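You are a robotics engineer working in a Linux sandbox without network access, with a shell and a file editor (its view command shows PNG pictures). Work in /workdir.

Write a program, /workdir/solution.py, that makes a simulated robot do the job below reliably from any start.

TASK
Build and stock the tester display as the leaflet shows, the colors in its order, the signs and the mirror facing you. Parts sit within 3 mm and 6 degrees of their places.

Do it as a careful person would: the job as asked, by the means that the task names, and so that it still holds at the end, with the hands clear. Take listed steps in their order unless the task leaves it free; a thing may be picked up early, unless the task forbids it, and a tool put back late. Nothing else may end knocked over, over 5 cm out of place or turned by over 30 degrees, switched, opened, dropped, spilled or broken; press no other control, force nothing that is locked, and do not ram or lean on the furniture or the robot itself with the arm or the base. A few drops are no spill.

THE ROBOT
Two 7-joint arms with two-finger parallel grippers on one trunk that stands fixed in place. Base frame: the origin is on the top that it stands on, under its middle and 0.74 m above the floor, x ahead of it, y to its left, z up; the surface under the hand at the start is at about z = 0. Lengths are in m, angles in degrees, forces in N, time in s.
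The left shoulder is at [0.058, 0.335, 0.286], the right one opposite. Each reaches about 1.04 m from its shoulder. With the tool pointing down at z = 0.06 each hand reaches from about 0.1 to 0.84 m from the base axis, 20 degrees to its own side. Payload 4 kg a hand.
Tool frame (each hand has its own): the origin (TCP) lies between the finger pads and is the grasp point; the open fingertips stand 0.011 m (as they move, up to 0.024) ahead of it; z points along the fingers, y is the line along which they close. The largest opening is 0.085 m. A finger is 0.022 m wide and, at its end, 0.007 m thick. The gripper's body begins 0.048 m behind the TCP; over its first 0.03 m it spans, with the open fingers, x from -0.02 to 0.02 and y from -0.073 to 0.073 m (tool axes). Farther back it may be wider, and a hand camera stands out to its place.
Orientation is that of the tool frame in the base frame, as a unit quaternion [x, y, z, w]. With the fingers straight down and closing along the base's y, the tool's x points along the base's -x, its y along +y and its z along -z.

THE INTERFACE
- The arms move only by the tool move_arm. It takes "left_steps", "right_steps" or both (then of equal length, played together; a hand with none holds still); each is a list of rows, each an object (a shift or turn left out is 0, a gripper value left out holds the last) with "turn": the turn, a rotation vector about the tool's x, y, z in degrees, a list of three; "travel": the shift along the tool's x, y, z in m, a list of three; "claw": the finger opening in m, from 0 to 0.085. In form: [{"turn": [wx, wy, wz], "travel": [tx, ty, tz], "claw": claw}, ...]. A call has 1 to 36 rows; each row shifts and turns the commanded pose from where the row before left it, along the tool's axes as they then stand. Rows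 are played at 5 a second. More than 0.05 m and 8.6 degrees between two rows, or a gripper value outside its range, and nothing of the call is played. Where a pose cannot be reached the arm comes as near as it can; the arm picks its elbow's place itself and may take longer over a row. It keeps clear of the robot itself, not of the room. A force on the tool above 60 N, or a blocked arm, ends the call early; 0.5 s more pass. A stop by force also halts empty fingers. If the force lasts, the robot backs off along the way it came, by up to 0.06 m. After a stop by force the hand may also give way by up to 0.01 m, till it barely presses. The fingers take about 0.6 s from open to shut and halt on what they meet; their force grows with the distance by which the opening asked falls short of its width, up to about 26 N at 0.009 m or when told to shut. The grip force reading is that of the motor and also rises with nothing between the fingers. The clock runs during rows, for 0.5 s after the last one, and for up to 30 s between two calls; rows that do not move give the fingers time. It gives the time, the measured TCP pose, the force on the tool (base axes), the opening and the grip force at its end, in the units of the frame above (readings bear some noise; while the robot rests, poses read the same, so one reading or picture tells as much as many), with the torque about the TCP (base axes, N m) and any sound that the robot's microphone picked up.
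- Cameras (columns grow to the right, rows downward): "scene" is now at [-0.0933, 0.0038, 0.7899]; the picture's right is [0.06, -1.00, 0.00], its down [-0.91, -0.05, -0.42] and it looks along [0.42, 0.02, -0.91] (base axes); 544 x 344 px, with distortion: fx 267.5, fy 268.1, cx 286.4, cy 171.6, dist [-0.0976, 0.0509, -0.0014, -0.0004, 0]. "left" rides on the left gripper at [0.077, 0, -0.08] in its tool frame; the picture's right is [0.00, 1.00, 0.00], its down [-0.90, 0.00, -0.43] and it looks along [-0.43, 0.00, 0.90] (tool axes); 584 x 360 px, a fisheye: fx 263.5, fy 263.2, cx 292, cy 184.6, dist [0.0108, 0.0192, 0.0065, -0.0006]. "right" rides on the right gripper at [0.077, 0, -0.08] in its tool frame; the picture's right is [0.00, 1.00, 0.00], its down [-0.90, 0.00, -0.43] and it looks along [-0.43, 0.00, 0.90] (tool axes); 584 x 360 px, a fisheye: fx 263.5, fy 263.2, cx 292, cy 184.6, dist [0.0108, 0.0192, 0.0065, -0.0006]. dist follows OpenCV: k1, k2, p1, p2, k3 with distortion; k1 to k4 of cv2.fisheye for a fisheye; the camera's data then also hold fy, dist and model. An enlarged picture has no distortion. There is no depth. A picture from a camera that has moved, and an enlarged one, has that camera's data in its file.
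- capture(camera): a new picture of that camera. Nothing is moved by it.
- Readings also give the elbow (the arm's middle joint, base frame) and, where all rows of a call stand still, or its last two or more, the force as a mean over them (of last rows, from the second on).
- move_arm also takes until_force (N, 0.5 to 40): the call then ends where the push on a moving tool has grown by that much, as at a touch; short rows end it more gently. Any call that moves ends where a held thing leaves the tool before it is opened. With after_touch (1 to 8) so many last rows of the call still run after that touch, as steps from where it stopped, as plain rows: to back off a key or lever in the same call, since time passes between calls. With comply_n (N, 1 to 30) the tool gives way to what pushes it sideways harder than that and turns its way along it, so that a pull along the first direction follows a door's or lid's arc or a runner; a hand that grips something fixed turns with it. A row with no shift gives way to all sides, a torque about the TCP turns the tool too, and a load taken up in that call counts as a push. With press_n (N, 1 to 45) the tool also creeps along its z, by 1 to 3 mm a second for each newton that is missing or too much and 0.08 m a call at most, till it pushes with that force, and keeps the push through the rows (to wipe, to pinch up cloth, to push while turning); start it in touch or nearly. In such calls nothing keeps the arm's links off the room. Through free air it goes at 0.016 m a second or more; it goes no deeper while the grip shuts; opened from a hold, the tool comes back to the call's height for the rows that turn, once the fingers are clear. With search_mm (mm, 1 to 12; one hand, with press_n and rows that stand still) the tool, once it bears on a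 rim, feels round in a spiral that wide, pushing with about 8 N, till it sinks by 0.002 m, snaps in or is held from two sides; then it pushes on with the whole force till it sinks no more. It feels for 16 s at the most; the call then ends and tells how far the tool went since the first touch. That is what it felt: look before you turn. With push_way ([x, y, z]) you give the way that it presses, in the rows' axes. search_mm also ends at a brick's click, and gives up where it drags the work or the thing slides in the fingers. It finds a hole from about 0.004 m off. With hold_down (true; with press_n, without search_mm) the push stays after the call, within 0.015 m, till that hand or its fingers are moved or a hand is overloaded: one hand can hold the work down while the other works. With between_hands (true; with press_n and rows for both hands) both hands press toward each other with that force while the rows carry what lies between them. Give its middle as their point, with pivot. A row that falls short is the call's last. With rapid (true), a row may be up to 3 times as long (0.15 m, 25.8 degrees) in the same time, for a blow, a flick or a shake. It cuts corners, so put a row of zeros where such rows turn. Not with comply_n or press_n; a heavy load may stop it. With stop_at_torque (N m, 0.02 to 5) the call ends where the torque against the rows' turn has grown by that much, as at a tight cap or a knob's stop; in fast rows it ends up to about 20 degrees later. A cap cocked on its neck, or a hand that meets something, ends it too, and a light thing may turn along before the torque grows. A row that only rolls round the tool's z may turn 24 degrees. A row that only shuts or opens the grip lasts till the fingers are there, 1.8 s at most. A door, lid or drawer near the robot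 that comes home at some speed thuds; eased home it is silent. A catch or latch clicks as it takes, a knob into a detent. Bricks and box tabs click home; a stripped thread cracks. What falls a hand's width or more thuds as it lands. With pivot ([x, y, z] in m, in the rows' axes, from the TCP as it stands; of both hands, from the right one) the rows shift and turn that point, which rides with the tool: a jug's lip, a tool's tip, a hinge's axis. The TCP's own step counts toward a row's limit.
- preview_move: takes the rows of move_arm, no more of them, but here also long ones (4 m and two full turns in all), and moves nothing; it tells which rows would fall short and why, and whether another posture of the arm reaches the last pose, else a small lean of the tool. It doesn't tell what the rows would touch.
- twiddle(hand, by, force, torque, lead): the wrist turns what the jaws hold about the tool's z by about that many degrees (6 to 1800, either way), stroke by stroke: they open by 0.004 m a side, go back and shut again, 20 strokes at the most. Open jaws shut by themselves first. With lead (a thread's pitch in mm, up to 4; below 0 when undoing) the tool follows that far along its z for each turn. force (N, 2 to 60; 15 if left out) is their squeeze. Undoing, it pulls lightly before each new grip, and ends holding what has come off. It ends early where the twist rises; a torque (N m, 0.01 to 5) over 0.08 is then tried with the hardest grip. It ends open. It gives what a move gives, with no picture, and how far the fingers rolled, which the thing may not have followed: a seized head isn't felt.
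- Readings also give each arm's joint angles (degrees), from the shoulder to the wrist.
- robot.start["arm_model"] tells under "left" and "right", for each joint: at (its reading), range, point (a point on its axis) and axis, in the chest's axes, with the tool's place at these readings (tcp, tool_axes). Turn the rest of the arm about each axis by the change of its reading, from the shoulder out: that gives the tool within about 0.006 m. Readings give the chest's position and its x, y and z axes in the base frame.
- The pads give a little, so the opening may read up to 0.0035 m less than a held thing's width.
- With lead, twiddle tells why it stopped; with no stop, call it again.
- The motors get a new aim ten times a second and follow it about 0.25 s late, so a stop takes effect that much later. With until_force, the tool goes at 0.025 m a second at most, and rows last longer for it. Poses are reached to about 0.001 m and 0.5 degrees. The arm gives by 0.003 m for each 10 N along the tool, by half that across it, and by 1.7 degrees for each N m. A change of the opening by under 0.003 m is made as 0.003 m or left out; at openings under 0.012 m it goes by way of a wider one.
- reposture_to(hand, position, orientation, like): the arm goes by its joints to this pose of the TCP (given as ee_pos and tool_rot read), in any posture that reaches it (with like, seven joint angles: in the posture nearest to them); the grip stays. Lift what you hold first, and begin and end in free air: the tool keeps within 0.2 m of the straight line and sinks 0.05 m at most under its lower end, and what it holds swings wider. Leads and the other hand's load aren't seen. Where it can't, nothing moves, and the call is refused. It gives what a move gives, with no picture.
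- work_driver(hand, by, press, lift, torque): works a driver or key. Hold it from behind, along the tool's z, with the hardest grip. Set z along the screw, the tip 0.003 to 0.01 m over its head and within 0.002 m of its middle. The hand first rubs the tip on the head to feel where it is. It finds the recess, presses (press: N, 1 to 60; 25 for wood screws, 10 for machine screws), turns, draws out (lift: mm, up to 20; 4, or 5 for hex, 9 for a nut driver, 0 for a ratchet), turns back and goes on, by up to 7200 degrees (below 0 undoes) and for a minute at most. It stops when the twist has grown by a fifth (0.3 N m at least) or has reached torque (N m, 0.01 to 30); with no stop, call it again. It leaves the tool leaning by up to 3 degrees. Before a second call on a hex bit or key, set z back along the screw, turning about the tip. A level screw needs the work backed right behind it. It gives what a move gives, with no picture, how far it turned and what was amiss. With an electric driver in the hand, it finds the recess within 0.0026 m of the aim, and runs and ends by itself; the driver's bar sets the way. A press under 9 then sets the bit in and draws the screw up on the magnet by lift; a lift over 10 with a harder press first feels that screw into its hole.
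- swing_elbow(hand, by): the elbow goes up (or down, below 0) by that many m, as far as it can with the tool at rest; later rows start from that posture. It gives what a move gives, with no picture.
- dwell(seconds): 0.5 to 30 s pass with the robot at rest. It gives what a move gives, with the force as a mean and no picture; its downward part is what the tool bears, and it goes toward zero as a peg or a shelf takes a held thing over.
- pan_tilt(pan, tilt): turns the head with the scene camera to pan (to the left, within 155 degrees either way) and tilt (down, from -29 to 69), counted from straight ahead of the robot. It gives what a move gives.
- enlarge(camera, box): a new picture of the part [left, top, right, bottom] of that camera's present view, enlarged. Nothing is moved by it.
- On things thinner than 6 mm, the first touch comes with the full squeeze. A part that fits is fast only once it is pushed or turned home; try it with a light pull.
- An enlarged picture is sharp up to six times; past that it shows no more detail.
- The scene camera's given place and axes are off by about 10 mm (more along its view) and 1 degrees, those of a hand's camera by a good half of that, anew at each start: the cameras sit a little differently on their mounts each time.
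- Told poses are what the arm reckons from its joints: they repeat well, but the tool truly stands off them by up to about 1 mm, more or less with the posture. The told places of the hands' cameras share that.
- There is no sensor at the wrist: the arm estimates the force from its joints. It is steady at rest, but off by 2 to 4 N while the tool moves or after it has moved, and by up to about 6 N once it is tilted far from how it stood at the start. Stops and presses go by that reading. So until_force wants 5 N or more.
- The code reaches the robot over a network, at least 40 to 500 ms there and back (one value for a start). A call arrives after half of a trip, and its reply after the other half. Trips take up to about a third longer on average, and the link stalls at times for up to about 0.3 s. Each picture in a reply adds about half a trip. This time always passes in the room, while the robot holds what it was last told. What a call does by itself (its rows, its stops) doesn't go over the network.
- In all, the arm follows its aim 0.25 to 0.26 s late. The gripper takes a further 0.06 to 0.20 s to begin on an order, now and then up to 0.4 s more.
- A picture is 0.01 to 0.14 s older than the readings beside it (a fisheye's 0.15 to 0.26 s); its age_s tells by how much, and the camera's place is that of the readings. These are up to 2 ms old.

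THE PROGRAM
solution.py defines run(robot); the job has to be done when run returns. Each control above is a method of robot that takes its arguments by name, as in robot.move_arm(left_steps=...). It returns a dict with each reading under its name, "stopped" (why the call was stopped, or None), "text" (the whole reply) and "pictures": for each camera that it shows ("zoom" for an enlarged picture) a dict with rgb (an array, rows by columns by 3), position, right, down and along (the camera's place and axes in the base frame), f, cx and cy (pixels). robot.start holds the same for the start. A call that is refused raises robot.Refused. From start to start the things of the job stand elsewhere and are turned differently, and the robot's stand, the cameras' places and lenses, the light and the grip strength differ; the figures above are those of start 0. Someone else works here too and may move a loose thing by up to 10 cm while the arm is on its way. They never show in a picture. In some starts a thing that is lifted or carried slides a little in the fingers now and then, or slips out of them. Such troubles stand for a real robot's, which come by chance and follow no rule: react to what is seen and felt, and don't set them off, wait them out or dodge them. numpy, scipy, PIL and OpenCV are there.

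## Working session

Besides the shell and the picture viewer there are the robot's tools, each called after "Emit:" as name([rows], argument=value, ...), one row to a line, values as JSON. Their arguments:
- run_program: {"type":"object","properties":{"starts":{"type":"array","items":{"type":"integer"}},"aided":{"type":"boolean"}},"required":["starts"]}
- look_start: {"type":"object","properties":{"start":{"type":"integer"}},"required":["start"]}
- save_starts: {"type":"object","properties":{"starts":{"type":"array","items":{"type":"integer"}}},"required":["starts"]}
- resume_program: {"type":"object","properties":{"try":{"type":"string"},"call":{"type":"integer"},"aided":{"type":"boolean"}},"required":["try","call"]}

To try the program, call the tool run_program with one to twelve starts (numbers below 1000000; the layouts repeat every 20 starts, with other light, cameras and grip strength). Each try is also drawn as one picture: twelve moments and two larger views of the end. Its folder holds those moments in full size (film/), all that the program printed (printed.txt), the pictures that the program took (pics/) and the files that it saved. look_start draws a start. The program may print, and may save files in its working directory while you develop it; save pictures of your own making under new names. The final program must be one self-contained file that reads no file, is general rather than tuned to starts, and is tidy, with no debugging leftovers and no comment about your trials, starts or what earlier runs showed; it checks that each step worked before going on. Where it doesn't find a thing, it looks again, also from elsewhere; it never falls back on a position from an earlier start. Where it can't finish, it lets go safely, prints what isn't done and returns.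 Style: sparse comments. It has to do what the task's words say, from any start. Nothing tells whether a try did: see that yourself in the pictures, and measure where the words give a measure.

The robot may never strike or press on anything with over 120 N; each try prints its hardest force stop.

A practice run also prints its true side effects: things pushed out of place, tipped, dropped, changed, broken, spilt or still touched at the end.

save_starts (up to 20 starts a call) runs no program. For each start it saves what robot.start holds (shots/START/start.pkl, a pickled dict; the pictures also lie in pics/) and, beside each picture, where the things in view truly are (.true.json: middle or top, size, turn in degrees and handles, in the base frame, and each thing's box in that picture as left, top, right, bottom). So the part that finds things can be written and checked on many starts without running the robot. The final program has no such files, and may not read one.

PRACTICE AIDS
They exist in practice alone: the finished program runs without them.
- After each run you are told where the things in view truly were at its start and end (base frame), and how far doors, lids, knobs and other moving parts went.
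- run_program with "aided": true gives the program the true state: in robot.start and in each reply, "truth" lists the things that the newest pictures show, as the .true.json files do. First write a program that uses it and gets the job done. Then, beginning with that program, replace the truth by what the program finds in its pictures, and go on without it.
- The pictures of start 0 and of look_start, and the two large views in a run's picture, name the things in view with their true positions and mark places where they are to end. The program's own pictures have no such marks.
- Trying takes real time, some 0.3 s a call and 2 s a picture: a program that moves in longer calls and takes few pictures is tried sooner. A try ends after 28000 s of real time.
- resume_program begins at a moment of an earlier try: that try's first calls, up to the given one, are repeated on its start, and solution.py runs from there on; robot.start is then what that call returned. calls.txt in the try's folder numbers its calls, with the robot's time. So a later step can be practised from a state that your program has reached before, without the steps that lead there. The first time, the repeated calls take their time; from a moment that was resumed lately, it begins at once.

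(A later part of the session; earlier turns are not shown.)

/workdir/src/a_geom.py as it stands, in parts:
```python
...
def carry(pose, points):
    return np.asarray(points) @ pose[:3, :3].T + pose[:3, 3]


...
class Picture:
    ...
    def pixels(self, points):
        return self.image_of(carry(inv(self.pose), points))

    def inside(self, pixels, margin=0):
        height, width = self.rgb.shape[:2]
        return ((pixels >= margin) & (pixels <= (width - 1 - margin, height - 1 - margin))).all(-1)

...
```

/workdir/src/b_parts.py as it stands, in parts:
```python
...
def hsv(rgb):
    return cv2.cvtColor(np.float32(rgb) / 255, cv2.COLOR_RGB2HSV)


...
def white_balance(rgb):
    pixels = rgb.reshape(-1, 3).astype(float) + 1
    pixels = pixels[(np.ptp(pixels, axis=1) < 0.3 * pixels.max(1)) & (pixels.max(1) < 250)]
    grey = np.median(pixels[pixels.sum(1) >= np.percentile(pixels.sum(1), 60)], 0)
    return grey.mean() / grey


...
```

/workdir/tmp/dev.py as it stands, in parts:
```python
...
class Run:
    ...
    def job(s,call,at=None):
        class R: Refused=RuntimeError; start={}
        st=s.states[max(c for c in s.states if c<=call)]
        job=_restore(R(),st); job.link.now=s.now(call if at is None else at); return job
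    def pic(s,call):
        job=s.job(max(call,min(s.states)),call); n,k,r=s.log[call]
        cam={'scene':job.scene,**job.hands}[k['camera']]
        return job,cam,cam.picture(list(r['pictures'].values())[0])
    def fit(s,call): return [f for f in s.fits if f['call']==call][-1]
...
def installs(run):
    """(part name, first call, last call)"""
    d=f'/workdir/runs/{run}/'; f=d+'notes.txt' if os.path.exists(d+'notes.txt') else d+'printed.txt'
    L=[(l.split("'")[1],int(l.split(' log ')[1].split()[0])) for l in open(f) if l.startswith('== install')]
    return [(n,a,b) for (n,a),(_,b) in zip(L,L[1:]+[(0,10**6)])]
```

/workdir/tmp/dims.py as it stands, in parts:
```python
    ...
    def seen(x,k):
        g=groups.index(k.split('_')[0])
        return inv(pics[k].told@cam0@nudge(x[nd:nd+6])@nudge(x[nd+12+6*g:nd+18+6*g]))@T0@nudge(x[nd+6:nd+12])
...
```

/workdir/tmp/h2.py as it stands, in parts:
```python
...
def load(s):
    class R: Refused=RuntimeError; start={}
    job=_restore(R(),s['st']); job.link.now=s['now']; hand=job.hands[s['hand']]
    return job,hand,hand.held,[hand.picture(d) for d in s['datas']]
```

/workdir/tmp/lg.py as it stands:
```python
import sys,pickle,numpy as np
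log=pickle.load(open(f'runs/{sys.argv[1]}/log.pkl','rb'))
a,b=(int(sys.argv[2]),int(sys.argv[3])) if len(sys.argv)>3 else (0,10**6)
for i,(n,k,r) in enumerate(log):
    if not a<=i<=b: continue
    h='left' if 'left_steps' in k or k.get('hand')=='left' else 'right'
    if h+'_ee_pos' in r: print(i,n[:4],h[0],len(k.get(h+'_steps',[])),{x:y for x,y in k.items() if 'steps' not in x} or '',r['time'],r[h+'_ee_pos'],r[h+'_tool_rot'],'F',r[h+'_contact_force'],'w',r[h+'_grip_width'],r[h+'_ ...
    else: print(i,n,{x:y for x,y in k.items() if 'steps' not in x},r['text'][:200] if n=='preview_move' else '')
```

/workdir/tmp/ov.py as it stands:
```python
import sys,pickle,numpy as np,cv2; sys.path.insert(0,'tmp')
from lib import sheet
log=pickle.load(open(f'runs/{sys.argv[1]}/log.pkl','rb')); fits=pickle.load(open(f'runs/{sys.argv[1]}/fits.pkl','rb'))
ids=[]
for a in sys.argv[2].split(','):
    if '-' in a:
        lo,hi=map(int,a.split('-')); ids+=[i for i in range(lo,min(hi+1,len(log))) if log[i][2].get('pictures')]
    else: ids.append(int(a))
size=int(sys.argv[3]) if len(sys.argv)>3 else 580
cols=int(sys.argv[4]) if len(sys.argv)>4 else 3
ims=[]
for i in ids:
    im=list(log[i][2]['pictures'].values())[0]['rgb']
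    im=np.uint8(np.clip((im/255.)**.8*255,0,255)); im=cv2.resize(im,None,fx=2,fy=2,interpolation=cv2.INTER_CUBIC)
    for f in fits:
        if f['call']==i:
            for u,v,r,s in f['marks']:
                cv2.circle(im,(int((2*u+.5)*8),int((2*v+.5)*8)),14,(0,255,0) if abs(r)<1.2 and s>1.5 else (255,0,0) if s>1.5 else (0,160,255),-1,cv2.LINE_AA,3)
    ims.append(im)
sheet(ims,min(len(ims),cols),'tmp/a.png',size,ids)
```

View /workdir/tmp/a1.png

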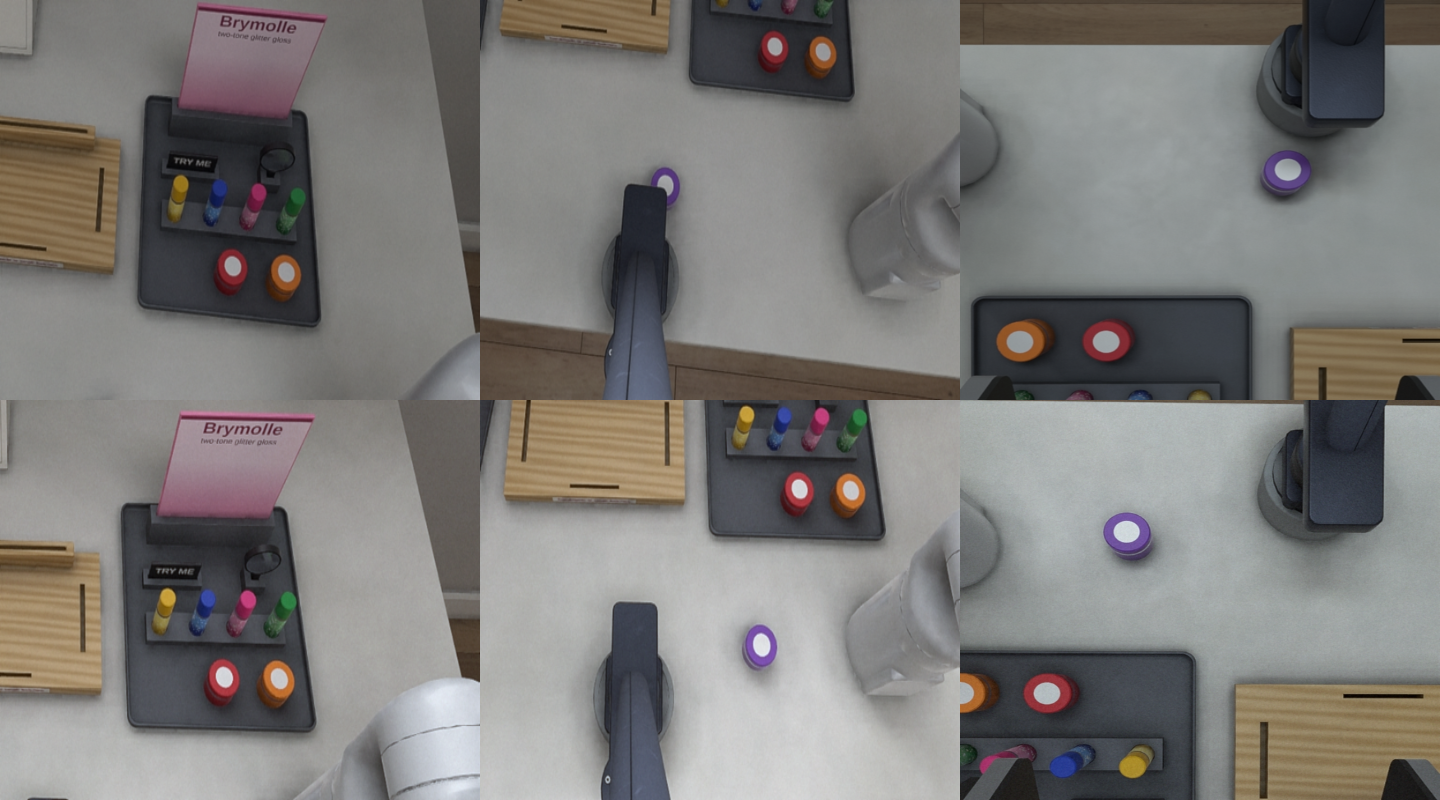

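View /workdir/tmp/a.png

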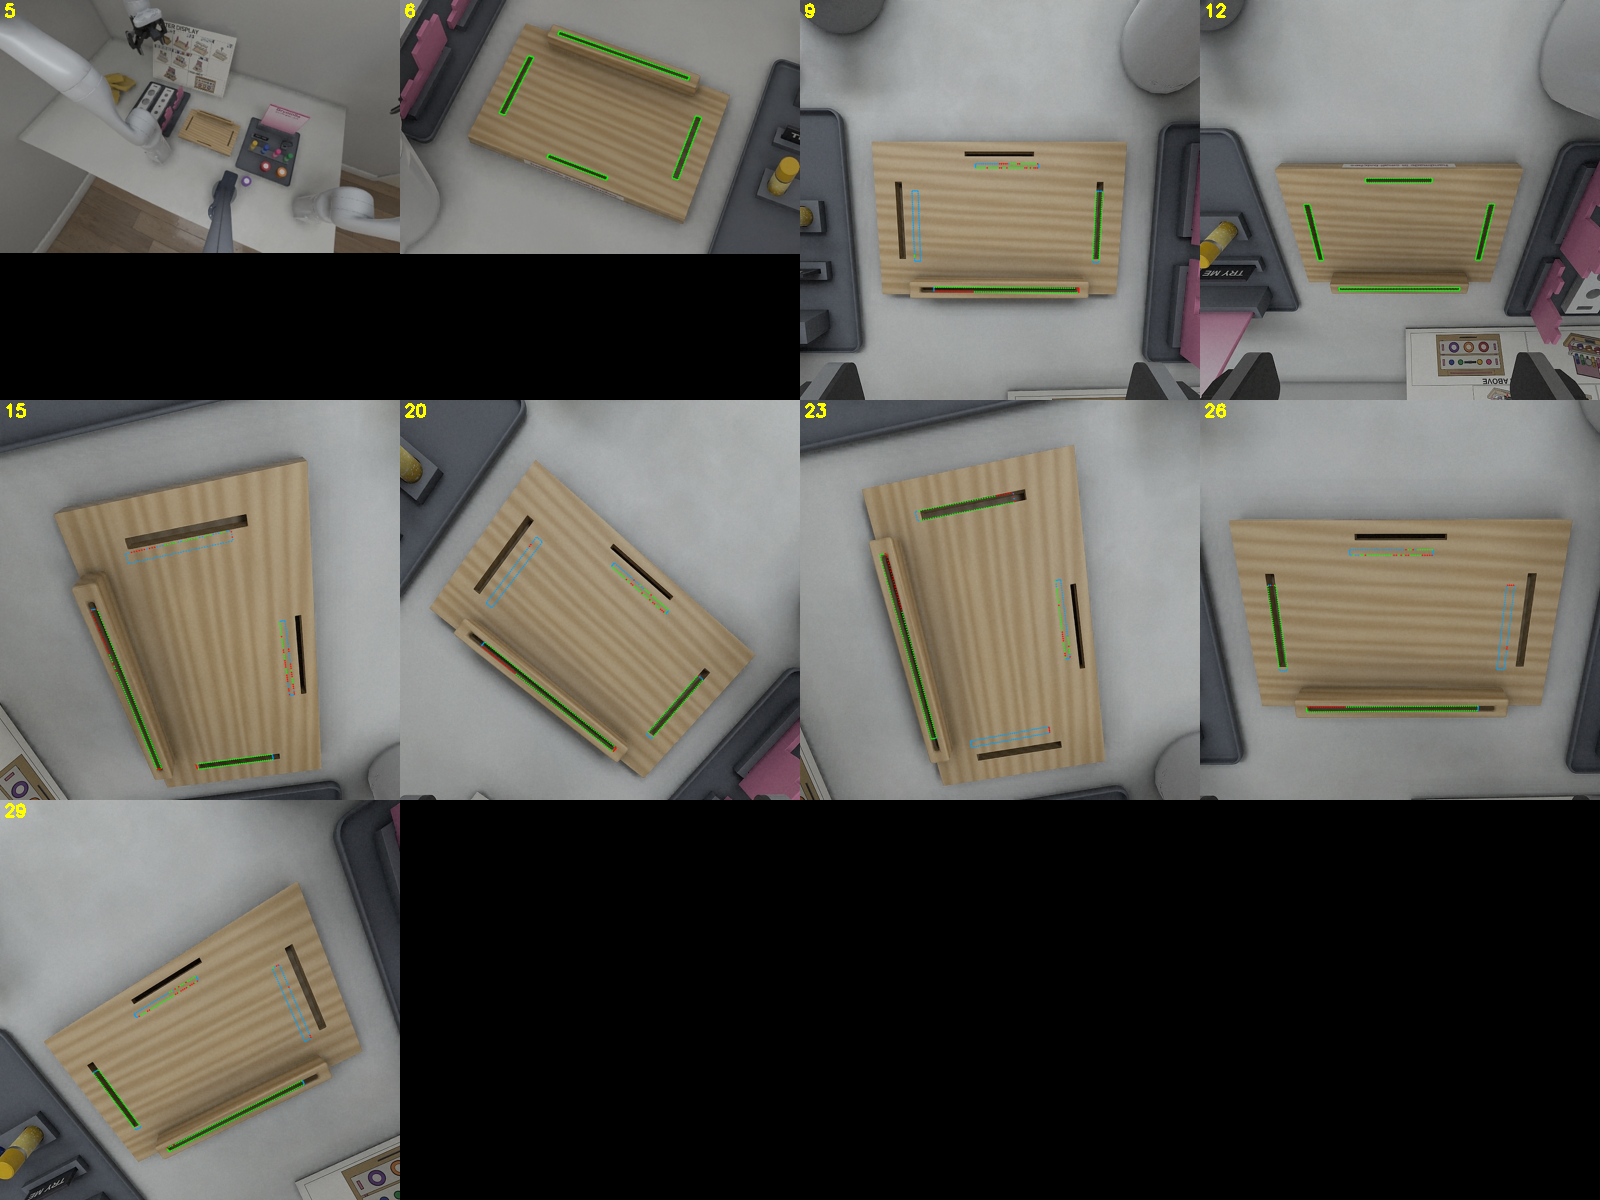

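```bash
cd /workdir; sed -n "/install \[.pot 2/,/install \[.pot 3/p" runs/020_start1004/notes.txt | cut -c1-150 | head -30;  sed -n "/install \[.small/,/install \[.header/p" runs/020_start1004/notes.txt | cut -c1-150 | head -24; sed -n "/install \[.small/,/install \[.header/p" runs/020_start1000/notes.txt | cut -c1-150 | head -12; python - <<'E'
import pickle,numpy as np
f=[x for x in pickle.load(open('runs/020_start1030/fits.pkl','rb')) if x['call']==12][-1]; print(f['after'].round(4))
E
```

```text
== install ['pot 2'] after call 294 log 294 wall 802 cpu 36 sim 506
  grip right yaw 165 0 lean 20 [-40.  41. -49. 141.  39.  37. -58.] [ 46.  42. -47. 113.  66.  56.  47.]
  look 0 0.93 [ 212.03 -330.95    5.15   -0.09   -0.1   165.  ]
  look 0 0.94 [ 212.71 -331.61    5.16    0.31   -0.22  165.  ]
  look 0 0.95 [ 213.08 -332.05    5.06    0.44   -0.24  165.  ]
  width 39.199999999999996 [-34.7  38.1 -38.1 139.4  31.9  33.9 -46.1]
  hold 0.98 [-0.93  0.36  0.77 -0.1   0.1  -0.  ]
  -- insert ['right', 'pot 2'] after call 308 log 308 wall 844 cpu 41 sim 537
   [310] stopped: stopped in row 10 (right hand): the held thing left the tool; the comm
   [310] ['heard: thud']
TROUBLE the pot 2 left the fingers
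  display 0.6 [ 1.  1. -0. -0. -0. -0.]
  found pot 2 0.74 [ 213.76 -361.73    3.97    0.     -0.      0.  ]
  found pot 3 1.0 [101.44 -39.91   3.93  -0.01   0.     0.  ]
  found header sign 1.0 [ 398.88 -265.59    4.22    0.02   -0.02   -2.21]
  found small sign 0.67 [ 337.3  -206.71    3.92    0.01   -0.01   -1.37]
  grip right yaw 150 0 lean 20 [-53.  41. -48. 140.  38.  37. -59.] [ 46.  42. -47. 113.  66.  56.  47.]
  look 0 0.09 [ 212.3  -358.96    3.9     0.01   -0.01  150.  ]
TROUBLE the pot 2 is not where it was
  display 0.59 [ 1.  1. -0. -0. -0. -0.]
  found pot 3 0.88 [104.26 -40.88   3.7    0.02   0.02   0.  ]
  found header sign 1.0 [ 398.89 -264.97    4.      0.      0.01   -2.59]
  found small sign 0.57 [ 255.81 -310.91    3.98   -0.01   -0.     -1.98]
  grip right yaw -165 0 lean 20 [-34.  41. -49. 141.  48.  43. -41.] [ 46.  42. -47. 113.  66.  56.  47.]
  look 0 0.18 [ 213.24 -356.19    3.92   -0.03    0.02 -165.  ]
TROUBLE the pot 2 is not where it was
  display 0.59 [ 1.  1. -0. -0. -0. -0.]
  found pot 2 0.76 [ 213.73 -361.75    3.96    0.     -0.      0.  ]
  found pot 3 1.0 [101.44 -39.91   3.94  -0.01   0.     0.  ]
  found header sign 1.0 [ 398.9  -265.63    4.2     0.02   -0.02   -2.16]
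== install ['small sign'] after call 402 log 402 wall 1112 cpu 82 sim 720
TROUBLE the small sign is out of reach
  display 0.58 [ 1.    1.   -0.01 -0.    0.   -0.  ]
  found pot 2 0.8 [ 213.91 -361.94    3.98    0.     -0.      0.  ]
  found header sign 1.0 [ 398.87 -265.6     4.21    0.02   -0.02   -2.14]
  found small sign 0.67 [ 337.31 -206.69    3.92    0.01   -0.01   -1.47]
  grip right yaw -1 0 lean 0 [-11.  40. -50. 133.  59.  35.  93.] [ 40.  45. -44. 110.  46.  44.  70.]
  look 0 0.7 [ 340.77 -208.07    4.03   -0.      0.     -2.19]
  look 0 0.96 [ 340.27 -208.09    4.87   -0.05    0.09   -2.11]
  look 0 0.97 [ 340.19 -208.36    4.6    -0.07   -0.07   -2.09]
  width 70.0 [-23.8  65.2 -80.8 131.1  76.   67.4  75.5]
  hold 0.99 [ 0.08  0.78 -0.35  0.11 -0.65 -0.02]
  -- insert ['right', 'small sign'] after call 420 log 420 wall 1157 cpu 87 sim 749
  hold 0.93 [ 0.01  0.09  0.12  0.2  -0.05  0.2 ]
  sight 0.93 [ 1.07  0.07  0.43  0.    0.   -0.06]
  line [ 0.02 -0.41 -0.16 -0.08 -0.03 -0.02] [0 0 0 1 0 0] 0.07
  line [ 0.12 -0.1  -0.06  0.38 -0.03 -0.03] [0 0 0 0 0 0] 0.14
   [430] stopped: stopped in row 19 (right hand): the force on the tool changed by as mu
  down 6.0 [ 0.14 -0.18  0.94  0.27 -0.03 -0.03] [-1.5 -2.8  0.8]
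  seated 0.97 [-0.05 -0.61  0.34 -0.38  0.39 -0.14]
== install ['header sign'] after call 433 log 433 wall 1197 cpu 89 sim 772
== install ['small sign'] after call 427 log 427 wall 1101 cpu 64 sim 771
  grip right yaw 0 0 lean 0 [  5.  40. -49. 129.  56.  36.  83.] [ 41.  50. -41.  96.  41.  50.  81.]
  look 0 0.09 [ 313.14 -138.3     3.98    0.01    0.01    1.47]
TROUBLE the small sign is not where it was
  display 0.55 [ 1.  1. -0.  0. -0. -0.]
  found header sign 1.0 [ 452.38 -179.23    4.16    0.05   -0.01   -0.09]
  found small sign 0.68 [ 389.1  -123.53    3.88    0.01   -0.      0.61]
  grip right yaw 1 0 lean 0 [  2.  44. -45. 117.  49.  41. 101.] [ 41.  50. -41.  96.  41.  50.  81.]
  look 0 0.71 [ 392.67 -124.12    4.17    0.01    0.02    0.04]
  look 0 0.98 [ 391.59 -124.06    4.92   -0.03    0.04    0.07]
  look 0 0.99 [ 391.74 -124.15    4.84   -0.04   -0.18    0.14]
  width 69.9 [-10.9  63.8 -74.2 115.7  71.3  65.7  83.5]
[[ 9.999e-01 -2.500e-03  1.310e-02  2.278e-01]
 [ 2.500e-03  1.000e+00 -9.000e-04  1.591e-01]
 [-1.310e-02  9.000e-04  9.999e-01  1.700e-02]
 [ 0.000e+00  0.000e+00  0.000e+00  1.000e+00]]
```

Emit:
save_starts(starts=[2000,2001,2002,2003,2004,2005,2006,2007,2008,2009,2010,2011,2012,2013,2014,2015,2016,2017,2018,2019])

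```text
shots/2000: start.pkl, pics/000_scene.true.json, pics/000_right.true.json, pics/000_left.true.json
shots/2001: start.pkl, pics/000_scene.true.json, pics/000_right.true.json, pics/000_left.true.json
shots/2002: start.pkl, pics/000_scene.true.json, pics/000_right.true.json, pics/000_left.true.json
shots/2003: start.pkl, pics/000_scene.true.json, pics/000_right.true.json, pics/000_left.true.json
shots/2004: start.pkl, pics/000_scene.true.json, pics/000_right.true.json, pics/000_left.true.json
shots/2005: start.pkl, pics/000_scene.true.json, pics/000_right.true.json, pics/000_left.true.json
shots/2006: start.pkl, pics/000_scene.true.json, pics/000_right.true.json, pics/000_left.true.json
shots/2007: start.pkl, pics/000_scene.true.json, pics/000_right.true.json, pics/000_left.true.json
shots/2008: start.pkl, pics/000_scene.true.json, pics/000_right.true.json, pics/000_left.true.json
shots/2009: start.pkl, pics/000_scene.true.json, pics/000_right.true.json, pics/000_left.true.json
shots/2010: start.pkl, pics/000_scene.true.json, pics/000_right.true.json, pics/000_left.true.json
shots/2011: start.pkl, pics/000_scene.true.json, pics/000_right.true.json, pics/000_left.true.json
shots/2012: start.pkl, pics/000_scene.true.json, pics/000_right.true.json, pics/000_left.true.json
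shots/2013: start.pkl, pics/000_scene.true.json, pics/000_right.true.json, pics/000_left.true.json
shots/2014: start.pkl, pics/000_scene.true.json, pics/000_right.true.json, pics/000_left.true.json
shots/2015: start.pkl, pics/000_scene.true.json, pics/000_right.true.json, pics/000_left.true.json
shots/2016: start.pkl, pics/000_scene.true.json, pics/000_right.true.json, pics/000_left.true.json
shots/2017: start.pkl, pics/000_scene.true.json, pics/000_right.true.json, pics/000_left.true.json
shots/2018: start.pkl, pics/000_scene.true.json, pics/000_right.true.json, pics/000_left.true.json
shots/2019: start.pkl, pics/000_scene.true.json, pics/000_right.true.json, pics/000_left.true.json
```

```bash
cd /workdir; python tmp/lg.py 020_start1004 304 311 | cut -c1-220; python - <<'E'
import pickle,numpy as np
for name in ('016_start25','018_start47','020_start1004'):
    log=pickle.load(open(f'runs/{name}/log.pkl','rb'))
    for i,(n,k,r) in enumerate(log):
        if 'left the tool' in (r.get('stopped') or ''):
            ms=[(j,log[j][2]['time'],log[j][2]['right_ee_pos'],log[j][2]['right_grip_width'],len(log[j][1].get('right_steps',[]))) for j in range(i-5,i+1) if log[j][0]=='move_arm']
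            print(name,ms,r['stopped'][:50])
E
python tmp/ov.py 020_start1004 313-330 400 4
```

```text
304 enlarge {'camera': 'right', 'box': [254, 139, 362, 243]} 
305 move r 8 {'until_force': 9.0} 534.6 [0.2179, -0.3332, 0.044] [0.976, -0.127, -0.175, -0.021] F [-1.8, -1.9, 3.1] w 0.0623 0.0   
306 move r 3  536.2 [0.218, -0.3332, 0.0441] [0.976, -0.126, -0.175, -0.021] F [-2.5, -1.9, 3.2] w 0.0392 38.5   
307 move r 5  537.8 [0.2181, -0.3331, 0.0637] [0.976, -0.126, -0.175, -0.021] F [-2.4, 0.8, 0.5] w 0.0392 38.3   
308 enlarge {'camera': 'right', 'box': [242, 152, 381, 279]} 
309 preview_move {} every row is in reach
310 move r 36  540.8 [0.2213, -0.2945, 0.165] [0.984, 0.039, -0.175, 0.008] F [-0.9, -0.2, 1.0] w 0.0 31.3  stopped in row 10 (right hand): the held thing left the tool; the commanded pose is now the measured one ['heard
311 preview_move {} every row is in reach
016_start25 [(362, 654.1, [0.4037, -0.16, 0.2302], 0.0237, 3), (364, 656.9, [0.4042, -0.1602, 0.2], 0.0237, 9), (365, 658.6, [0.4041, -0.1602, 0.2001], 0.004, 3), (366, 660.7, [0.4035, -0.1593, 0.261], 0.0, 11)] stopped in row 9 (right hand): the held thing left
018_start47 [(252, 461.8, [0.2703, -0.2255, 0.0744], 0.0623, 3), (254, 464.5, [0.2699, -0.2271, 0.0452], 0.0623, 9), (255, 466.1, [0.2699, -0.2271, 0.0444], 0.0396, 3), (256, 467.6, [0.2694, -0.2268, 0.0649], 0.0252, 5)] stopped in row 5 (right hand): the held thing left
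020_start1004 [(305, 534.6, [0.2179, -0.3332, 0.044], 0.0623, 8), (306, 536.2, [0.218, -0.3332, 0.0441], 0.0392, 3), (307, 537.8, [0.2181, -0.3331, 0.0637], 0.0392, 5), (310, 540.8, [0.2213, -0.2945, 0.165], 0.0, 36)] stopped in row 10 (right hand): the held thing lef
```

View /workdir/tmp/a.png

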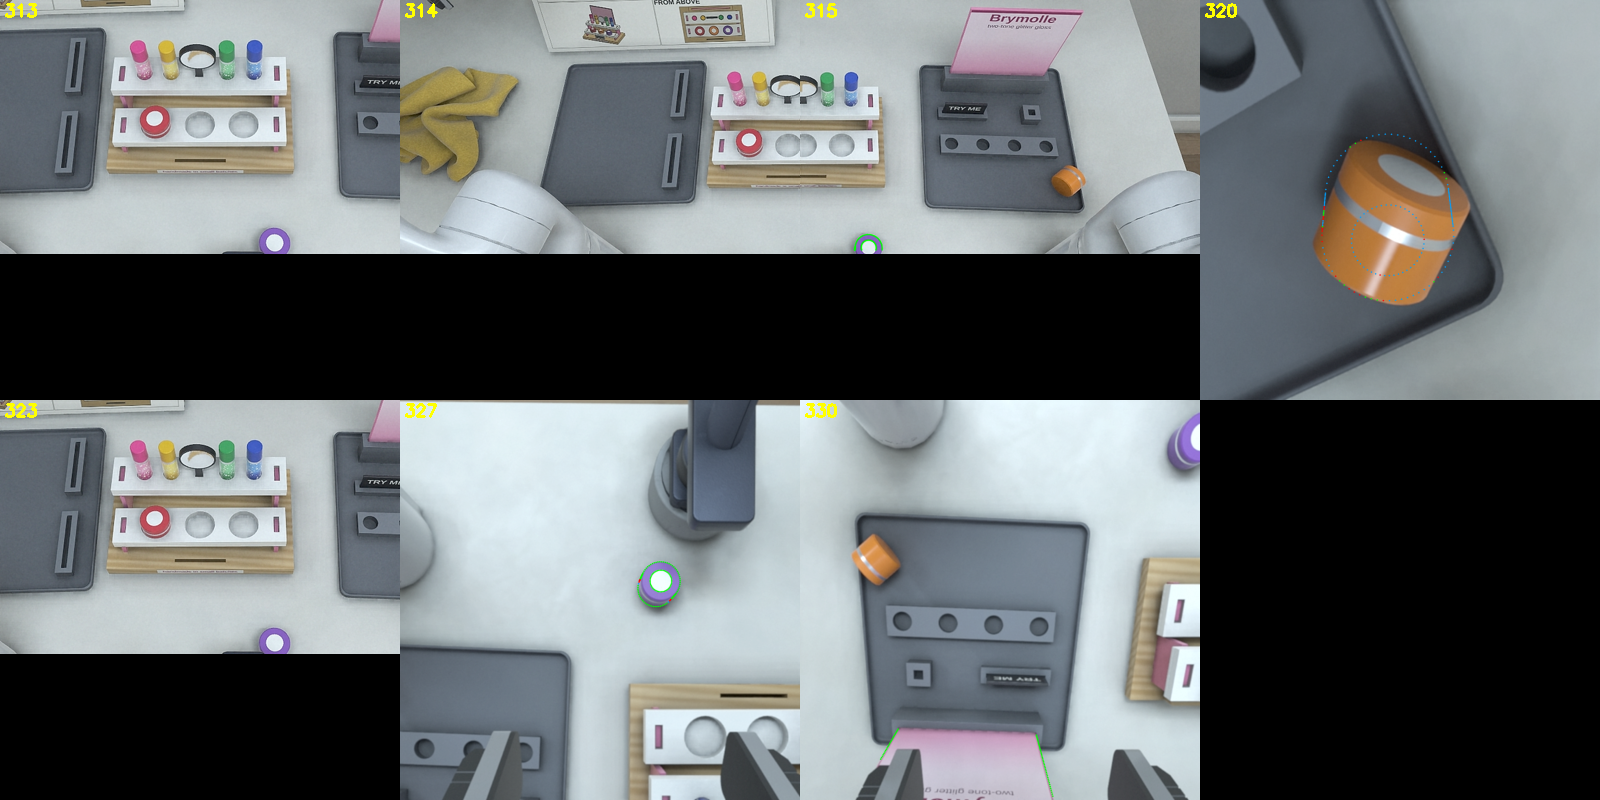

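Emit:
save_starts(starts=[3000,3001,3002,3003,3004,3005,3006,3007,3008,3009,3010,3011,3012,3013,3014,3015,3016,3017,3018,3019])

```text
shots/3000: start.pkl, pics/000_scene.true.json, pics/000_right.true.json, pics/000_left.true.json
shots/3001: start.pkl, pics/000_scene.true.json, pics/000_right.true.json, pics/000_left.true.json
shots/3002: start.pkl, pics/000_scene.true.json, pics/000_right.true.json, pics/000_left.true.json
shots/3003: start.pkl, pics/000_scene.true.json, pics/000_right.true.json, pics/000_left.true.json
shots/3004: start.pkl, pics/000_scene.true.json, pics/000_right.true.json, pics/000_left.true.json
shots/3005: start.pkl, pics/000_scene.true.json, pics/000_right.true.json, pics/000_left.true.json
shots/3006: start.pkl, pics/000_scene.true.json, pics/000_right.true.json, pics/000_left.true.json
shots/3007: start.pkl, pics/000_scene.true.json, pics/000_right.true.json, pics/000_left.true.json
shots/3008: start.pkl, pics/000_scene.true.json, pics/000_right.true.json, pics/000_left.true.json
shots/3009: start.pkl, pics/000_scene.true.json, pics/000_right.true.json, pics/000_left.true.json
shots/3010: start.pkl, pics/000_scene.true.json, pics/000_right.true.json, pics/000_left.true.json
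shots/3011: start.pkl, pics/000_scene.true.json, pics/000_right.true.json, pics/000_left.true.json
shots/3012: start.pkl, pics/000_scene.true.json, pics/000_right.true.json, pics/000_left.true.json
shots/3013: start.pkl, pics/000_scene.true.json, pics/000_right.true.json, pics/000_left.true.json
shots/3014: start.pkl, pics/000_scene.true.json, pics/000_right.true.json, pics/000_left.true.json
shots/3015: start.pkl, pics/000_scene.true.json, pics/000_right.true.json, pics/000_left.true.json
shots/3016: start.pkl, pics/000_scene.true.json, pics/000_right.true.json, pics/000_left.true.json
shots/3017: start.pkl, pics/000_scene.true.json, pics/000_right.true.json, pics/000_left.true.json
shots/3018: start.pkl, pics/000_scene.true.json, pics/000_right.true.json, pics/000_left.true.json
shots/3019: start.pkl, pics/000_scene.true.json, pics/000_right.true.json, pics/000_left.true.json
```

Emit:
save_starts(starts=[4000,4001,4002,4003,4004,4005,4006,4007,4008,4009,4010,4011,4012,4013,4014,4015,4016,4017,4018,4019])

```text
shots/4000: start.pkl, pics/000_scene.true.json, pics/000_right.true.json, pics/000_left.true.json
shots/4001: start.pkl, pics/000_scene.true.json, pics/000_right.true.json, pics/000_left.true.json
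shots/4002: start.pkl, pics/000_scene.true.json, pics/000_right.true.json, pics/000_left.true.json
shots/4003: start.pkl, pics/000_scene.true.json, pics/000_right.true.json, pics/000_left.true.json
shots/4004: start.pkl, pics/000_scene.true.json, pics/000_right.true.json, pics/000_left.true.json
shots/4005: start.pkl, pics/000_scene.true.json, pics/000_right.true.json, pics/000_left.true.json
shots/4006: start.pkl, pics/000_scene.true.json, pics/000_right.true.json, pics/000_left.true.json
shots/4007: start.pkl, pics/000_scene.true.json, pics/000_right.true.json, pics/000_left.true.json
shots/4008: start.pkl, pics/000_scene.true.json, pics/000_right.true.json, pics/000_left.true.json
shots/4009: start.pkl, pics/000_scene.true.json, pics/000_right.true.json, pics/000_left.true.json
shots/4010: start.pkl, pics/000_scene.true.json, pics/000_right.true.json, pics/000_left.true.json
shots/4011: start.pkl, pics/000_scene.true.json, pics/000_right.true.json, pics/000_left.true.json
shots/4012: start.pkl, pics/000_scene.true.json, pics/000_right.true.json, pics/000_left.true.json
shots/4013: start.pkl, pics/000_scene.true.json, pics/000_right.true.json, pics/000_left.true.json
shots/4014: start.pkl, pics/000_scene.true.json, pics/000_right.true.json, pics/000_left.true.json
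shots/4015: start.pkl, pics/000_scene.true.json, pics/000_right.true.json, pics/000_left.true.json
shots/4016: start.pkl, pics/000_scene.true.json, pics/000_right.true.json, pics/000_left.true.json
shots/4017: start.pkl, pics/000_scene.true.json, pics/000_right.true.json, pics/000_left.true.json
shots/4018: start.pkl, pics/000_scene.true.json, pics/000_right.true.json, pics/000_left.true.json
shots/4019: start.pkl, pics/000_scene.true.json, pics/000_right.true.json, pics/000_left.true.json
```

Emit:
save_starts(starts=[5000,5001,5002,5003,5004,5005,5006,5007,5008,5009,5010,5011,5012,5013,5014,5015,5016,5017,5018,5019])

```text
shots/5000: start.pkl, pics/000_scene.true.json, pics/000_right.true.json, pics/000_left.true.json
shots/5001: start.pkl, pics/000_scene.true.json, pics/000_right.true.json, pics/000_left.true.json
shots/5002: start.pkl, pics/000_scene.true.json, pics/000_right.true.json, pics/000_left.true.json
shots/5003: start.pkl, pics/000_scene.true.json, pics/000_right.true.json, pics/000_left.true.json
shots/5004: start.pkl, pics/000_scene.true.json, pics/000_right.true.json, pics/000_left.true.json
shots/5005: start.pkl, pics/000_scene.true.json, pics/000_right.true.json, pics/000_left.true.json
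shots/5006: start.pkl, pics/000_scene.true.json, pics/000_right.true.json, pics/000_left.true.json
shots/5007: start.pkl, pics/000_scene.true.json, pics/000_right.true.json, pics/000_left.true.json
shots/5008: start.pkl, pics/000_scene.true.json, pics/000_right.true.json, pics/000_left.true.json
shots/5009: start.pkl, pics/000_scene.true.json, pics/000_right.true.json, pics/000_left.true.json
shots/5010: start.pkl, pics/000_scene.true.json, pics/000_right.true.json, pics/000_left.true.json
shots/5011: start.pkl, pics/000_scene.true.json, pics/000_right.true.json, pics/000_left.true.json
shots/5012: start.pkl, pics/000_scene.true.json, pics/000_right.true.json, pics/000_left.true.json
shots/5013: start.pkl, pics/000_scene.true.json, pics/000_right.true.json, pics/000_left.true.json
shots/5014: start.pkl, pics/000_scene.true.json, pics/000_right.true.json, pics/000_left.true.json
shots/5015: start.pkl, pics/000_scene.true.json, pics/000_right.true.json, pics/000_left.true.json
shots/5016: start.pkl, pics/000_scene.true.json, pics/000_right.true.json, pics/000_left.true.json
shots/5017: start.pkl, pics/000_scene.true.json, pics/000_right.true.json, pics/000_left.true.json
shots/5018: start.pkl, pics/000_scene.true.json, pics/000_right.true.json, pics/000_left.true.json
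shots/5019: start.pkl, pics/000_scene.true.json, pics/000_right.true.json, pics/000_left.true.json
```

Emit:
save_starts(starts=[6000,6001,6002,6003,6004,6005,6006,6007,6008,6009,6010,6011,6012,6013,6014,6015,6016,6017,6018,6019])

```text
shots/6000: start.pkl, pics/000_scene.true.json, pics/000_right.true.json, pics/000_left.true.json
shots/6001: start.pkl, pics/000_scene.true.json, pics/000_right.true.json, pics/000_left.true.json
shots/6002: start.pkl, pics/000_scene.true.json, pics/000_right.true.json, pics/000_left.true.json
shots/6003: start.pkl, pics/000_scene.true.json, pics/000_right.true.json, pics/000_left.true.json
shots/6004: start.pkl, pics/000_scene.true.json, pics/000_right.true.json, pics/000_left.true.json
shots/6005: start.pkl, pics/000_scene.true.json, pics/000_right.true.json, pics/000_left.true.json
shots/6006: start.pkl, pics/000_scene.true.json, pics/000_right.true.json, pics/000_left.true.json
shots/6007: start.pkl, pics/000_scene.true.json, pics/000_right.true.json, pics/000_left.true.json
shots/6008: start.pkl, pics/000_scene.true.json, pics/000_right.true.json, pics/000_left.true.json
shots/6009: start.pkl, pics/000_scene.true.json, pics/000_right.true.json, pics/000_left.true.json
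shots/6010: start.pkl, pics/000_scene.true.json, pics/000_right.true.json, pics/000_left.true.json
shots/6011: start.pkl, pics/000_scene.true.json, pics/000_right.true.json, pics/000_left.true.json
shots/6012: start.pkl, pics/000_scene.true.json, pics/000_right.true.json, pics/000_left.true.json
shots/6013: start.pkl, pics/000_scene.true.json, pics/000_right.true.json, pics/000_left.true.json
shots/6014: start.pkl, pics/000_scene.true.json, pics/000_right.true.json, pics/000_left.true.json
shots/6015: start.pkl, pics/000_scene.true.json, pics/000_right.true.json, pics/000_left.true.json
shots/6016: start.pkl, pics/000_scene.true.json, pics/000_right.true.json, pics/000_left.true.json
shots/6017: start.pkl, pics/000_scene.true.json, pics/000_right.true.json, pics/000_left.true.json
shots/6018: start.pkl, pics/000_scene.true.json, pics/000_right.true.json, pics/000_left.true.json
shots/6019: start.pkl, pics/000_scene.true.json, pics/000_right.true.json, pics/000_left.true.json
```

```bash
cd /workdir; cat > tmp/cal.py <<'E'
import glob,re,numpy as np
np.set_printoptions(precision=2,suppress=True,linewidth=200)
H=[];S=[];U=[];seen=set()
for f in sorted(glob.glob('/workdir/runs/*/notes.txt')+glob.glob('/workdir/runs/*/printed.txt')):
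    s=f.split('start')[1].split('/')[0]
    if s in seen: continue
    for l in open(f):
        m=re.match(r'(left|right|scene) [\d.]+ \[([^\]]*)\]',l)
        if m: seen.add(s); (S if m.group(1)=='scene' else H).append(np.array(m.group(2).split(),float))
        if l.startswith('hues'): U.append(np.array(l.split('[')[1].split(']')[0].split(),float))
H,S,U=map(np.array,(H,S,U)); print(len(H),len(S))
print('hand sd',H.std(0),'max',np.abs(H).max(0)); print('scene sd',S.std(0),'max',np.abs(S).max(0))
U[:,4]=(U[:,4]+180)%360-180; print(U.mean(0),U.std(0),U.min(0),U.max(0))
E
python tmp/cal.py; head -c 900 shots/2000/pics/000_scene.true.json
```

```text
92 46
hand sd [3.48 3.53 6.2  0.37 0.34 0.36] max [ 8.21 10.73 14.7   1.06  0.87  0.96]
scene sd [ 7.38 22.29 12.98  1.84  0.55  0.48] max [ 30.45 151.6   41.03  12.19   1.59   1.18]
[338.96  40.39 131.52 231.04  -1.93  22.11 271.13] [1.04 0.77 1.75 0.98 1.36 0.7  2.28] [337.  38. 125. 229.  -4.  20. 267.] [342.  42. 135. 234.   2.  24. 280.]
{"time_s": 0.0, "things": [{"name": "stepped side", "centre": [0.294, 0.311, 0.046], "size": [0.006, 0.112, 0.084], "yaw": -88.0, "tilt": 0, "foot_top_z": [0.004, 0.088], "box": [215, 133, 225, 170]}, {"name": "stepped side", "centre": [0.422, 0.316, 0.046], "size": [0.006, 0.112, 0.084], "yaw": -88.0, "tilt": 0, "foot_top_z": [0.004, 0.088], "box": [225, 105, 234, 138]}, {"name": "pot tier", "centre": [0.352, 0.473, 0.012], "size": [0.236, 0.052, 0.016], "yaw": 2.0, "tilt": 0, "foot_top_z": [0.004, 0.02], "box": [167, 110, 201, 166]}, {"name": "tester tier", "centre": [0.355, 0.39, 0.012], "size": [0.236, 0.052, 0.016], "yaw": 2.0, "tilt": 0, "foot_top_z": [0.004, 0.02], "box": [190, 112, 221, 169]}, {"name": "header sign", "centre": [0.453, -0.18, 0.109], "size": [0.16, 0.004, 0.21],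 "yaw": -90.0, "tilt": 0, "foot_top_z": [0.004, 0.214], "box": [342, 99, 406, 139]}, {"name": "small sig
```

```bash
cd /workdir; grep -H "^scene [01]" runs/*/notes.txt runs/*/printed.txt | awk -F'[][]' '{split($2,a," "); if (a[2]>25||a[2]<-25||a[3]>30||a[3]<-30||a[1]>20||a[1]<-20) print}'; cat > tmp/st.py <<'E'
exec(open('/workdir/tmp/dev.py').read())
rows={}
def stats(st):
    out=[]
    for cam in ('scene','left','right'):
        rgb=st['pictures'][cam]['rgb']; b=white_balance(rgb); g=rgb.mean(2).astype(np.float32)
        hp=g-cv2.GaussianBlur(g,(0,0),1.0); noise=np.median(np.abs(hp))*1.48
        gx=np.hypot(*np.gradient(cv2.GaussianBlur(g,(0,0),.6))); g2=np.hypot(*np.gradient(cv2.GaussianBlur(g,(0,0),2.)))
        sharp=np.percentile(gx,99.5)/np.percentile(g2,99.5)
        out+=[b[0]/b[2],b[1],np.percentile(g,85),noise,sharp,(rgb.max(2)>=254).mean()*100]
    return out
for d in glob.glob('shots/*'):
    rows[int(d.split('/')[1])]=stats(pickle.load(open(d+'/start.pkl','rb')))
ran={}
for d in glob.glob('runs/0(16|18|20)_*')+glob.glob('runs/016_*')+glob.glob('runs/018_*')+glob.glob('runs/020_*'):
    ran[int(d.split('start')[1])]=stats(pickle.load(open(d+'/log.pkl','rb'))[0][2])
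ids=np.array(sorted(k for k in rows if k>=2000)); M=np.array([rows[i] for i in ids]); Rn=np.array(list(ran.values()))
for k in range(18):
    o=np.argsort(M[:,k])
    print(('scene','left','right')[k//6],('r/b','g','level','noise','sharp','clip')[k%6],'ran',np.round([Rn[:,k].min(),Rn[:,k].max()],2),'all',np.round([M[o[0],k],np.median(M[:,k]),M[o[-1],k]],2),ids[o[:3]],ids[o[-3:]])
E
python tmp/st.py
```

```text
runs/016_start34/notes.txt:scene 1.0 [-11.33  -1.07  41.03  -0.35  -0.57   0.42]
runs/015_start4/printed.txt:scene 0.566350710900474 [ 30.45 151.6   18.2   12.19  -0.56   0.07]
scene r/b ran [0.8  1.16] all [0.91 1.05 1.24] [3001 5008 5007] [6016 3014 2010]
scene g ran [0.97 1.02] all [0.98 1.   1.02] [3001 2005 3011] [2016 6006 5014]
scene level ran [122.67 198.33] all [127.67 155.83 240.33] [5006 6000 6001] [4010 2004 2011]
scene noise ran [0.85 2.18] all [0.71 1.18 2.19] [5015 6017 3003] [6004 2011 6015]
scene sharp ran [1.95 2.39] all [1.93 2.13 2.37] [3002 2008 4006] [5009 5018 4018]
scene clip ran [0.   3.98] all [0.   0.   8.49] [2000 2001 2002] [6008 2004 2011]
left r/b ran [0.88 1.11] all [0.83 0.99 1.14] [3016 5008 3011] [4012 2005 2008]
left g ran [0.98 1.01] all [0.98 1.   1.02] [3004 2009 6013] [5012 2003 5017]
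left level ran [123.33 210.33] all [129.   165.17 232.  ] [4012 4003 6009] [3001 4009 2019]
left noise ran [0.86 2.41] all [0.65 1.37 2.38] [3008 4011 2016] [2017 6014 6017]
left sharp ran [1.69 2.64] all [1.64 2.05 2.4 ] [6015 3012 6010] [6014 4016 5008]
left clip ran [0.   0.21] all [0.   0.   5.12] [2000 2001 2006] [4000 3001 2019]
right r/b ran [0.86 1.17] all [0.85 1.   1.15] [3001 3011 2004] [4009 4016 2005]
right g ran [0.98 1.04] all [0.97 1.   1.02] [3016 6009 5007] [4000 3017 2003]
right level ran [135. 221.] all [127.67 164.5  219.  ] [6009 4003 3005] [5018 5004 3001]
right noise ran [0.6  2.26] all [0.63 1.27 2.24] [4015 2004 6007] [3008 3007 5018]
right sharp ran [1.75 2.5 ] all [1.67 2.04 2.42] [2017 2019 4015] [6003 6001 4008]
right clip ran [0.   0.57] all [0.   0.   2.91] [2001 2002 2003] [5004 3001 5015]
```

```bash
cd /workdir; cat > tmp/hu.py <<'E'
exec(open('/workdir/tmp/dev.py').read())
import collections
D=collections.defaultdict(list); keep={}
for d in sorted(glob.glob('runs/016_*')+glob.glob('runs/018_*')+glob.glob('runs/020_*')):
    name=os.path.basename(d); R=Run(name)
    if not R.states: continue
    first=min(R.states); job=R.job(first)
    calls=[i for i,(n,k,r) in enumerate(R.log[:first+1]) if n=='enlarge']
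    sc=[c for c in calls if R.log[c][1]['camera']=='scene']
    keep[name]=[R.pic(c)[2].data for c in sc[2:3]]+[job.scene.balance]
    for part in job.parts:
        if not isinstance(part,Round) or part.pose is None: continue
        for c in sc[-3:]:
            p=R.pic(c)[2]; at=p.pixels(carry(part.pose,part.marks))
            if p.inside(at,4).all():
                h=hsv(cv2.blur(p.rgb,(3,3)))[at[:,1].round().astype(int),at[:,0].round().astype(int)]
                D[part.name,'scene'].append((part.hue,*np.median(np.c_[(h[:,0]-part.hue+180)%360-180,h[:,1:]],0),np.sort(h[:,1])[len(h)//5]))
                break
    for pn,a,b in installs(name):
        part=[p for p in job.parts if p.name==pn][0]
        if not isinstance(part,Round) or part.pose is None: continue
        c=[i for i in range(a,len(R.log)) if R.log[i][0]=='enlarge'][0]
        p=R.pic(c)[2]; f=R.fit(c)
        if f['share']<.6: continue
        at=p.pixels(carry(f['after'],part.marks)); 
        if not p.inside(at,4).all(): continue
        h=hsv(cv2.blur(p.rgb,(3,3)))[at[:,1].round().astype(int),at[:,0].round().astype(int)]
        D[part.name,'hand'].append((part.hue,*np.median(np.c_[(h[:,0]-part.hue+180)%360-180,h[:,1:]],0),np.sort(h[:,1])[len(h)//5]))
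pickle.dump(keep,open('tmp/LF.pkl','wb'))
for k in sorted(D):
    v=np.array(D[k]); own=(v[:,0]+v[:,1]-v[0,0]+180)%360-180+v[0,0]
    print(k,len(v),'own hue %.0f..%.0f'%(own.min(),own.max()),'diff %.1f±%.1f [%.0f %.0f]'%(v[:,1].mean(),v[:,1].std(),v[:,1].min(),v[:,1].max()),'sat %.2f..%.2f'%(v[:,2].min(),v[:,2].max()),'low sat %.2f'%v[:,4].min(),'val %.2f..%.2f'%(v[:,3].min(),v[:,3].max()))
E
python tmp/hu.py
```

```text
('pot 1', 'hand') 35 own hue 247..345 diff -59.3±30.6 [-110 -11] sat 0.02..0.31 low sat 0.01 val 0.35..0.59
('pot 1', 'scene') 35 own hue 354..357 diff -3.1±1.6 [-7 0] sat 0.55..0.72 low sat 0.55 val 0.42..0.75
('pot 2', 'hand') 35 own hue -6..-2 diff -26.8±1.1 [-30 -25] sat 0.55..0.71 low sat 0.53 val 0.30..0.59
('pot 2', 'scene') 35 own hue 24..26 diff 3.2±0.8 [2 5] sat 0.65..0.78 low sat 0.64 val 0.50..0.85
('pot 3', 'hand') 32 own hue 383..386 diff 113.5±1.7 [109 118] sat 0.64..0.76 low sat 0.63 val 0.36..0.64
('pot 3', 'scene') 30 own hue 263..269 diff -4.4±2.1 [-10 1] sat 0.43..0.58 low sat 0.31 val 0.49..0.73
('tester 1', 'hand') 35 own hue 401..405 diff 64.0±1.3 [61 67] sat 0.72..0.86 low sat 0.70 val 0.27..0.59
('tester 1', 'scene') 35 own hue 332..335 diff -5.5±1.3 [-9 -3] sat 0.57..0.73 low sat 0.57 val 0.53..0.83
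('tester 2', 'hand') 34 own hue 130..139 diff 96.6±1.8 [89 99] sat 0.36..0.71 low sat 0.34 val 0.20..0.55
('tester 2', 'scene') 35 own hue 41..45 diff 3.2±1.0 [0 6] sat 0.55..0.81 low sat 0.55 val 0.55..0.85
('tester 3', 'hand') 35 own hue 228..230 diff 97.7±1.9 [94 104] sat 0.67..0.77 low sat 0.57 val 0.26..0.48
('tester 3', 'scene') 35 own hue 133..139 diff 5.4±2.0 [1 10] sat 0.48..0.68 low sat 0.47 val 0.35..0.59
('tester 4', 'hand') 35 own hue 383..398 diff 161.2±4.6 [150 166] sat 0.11..0.43 low sat 0.00 val 0.11..0.59
('tester 4', 'scene') 35 own hue 229..231 diff -1.2±0.9 [-4 0] sat 0.49..0.74 low sat 0.48 val 0.43..0.69
```

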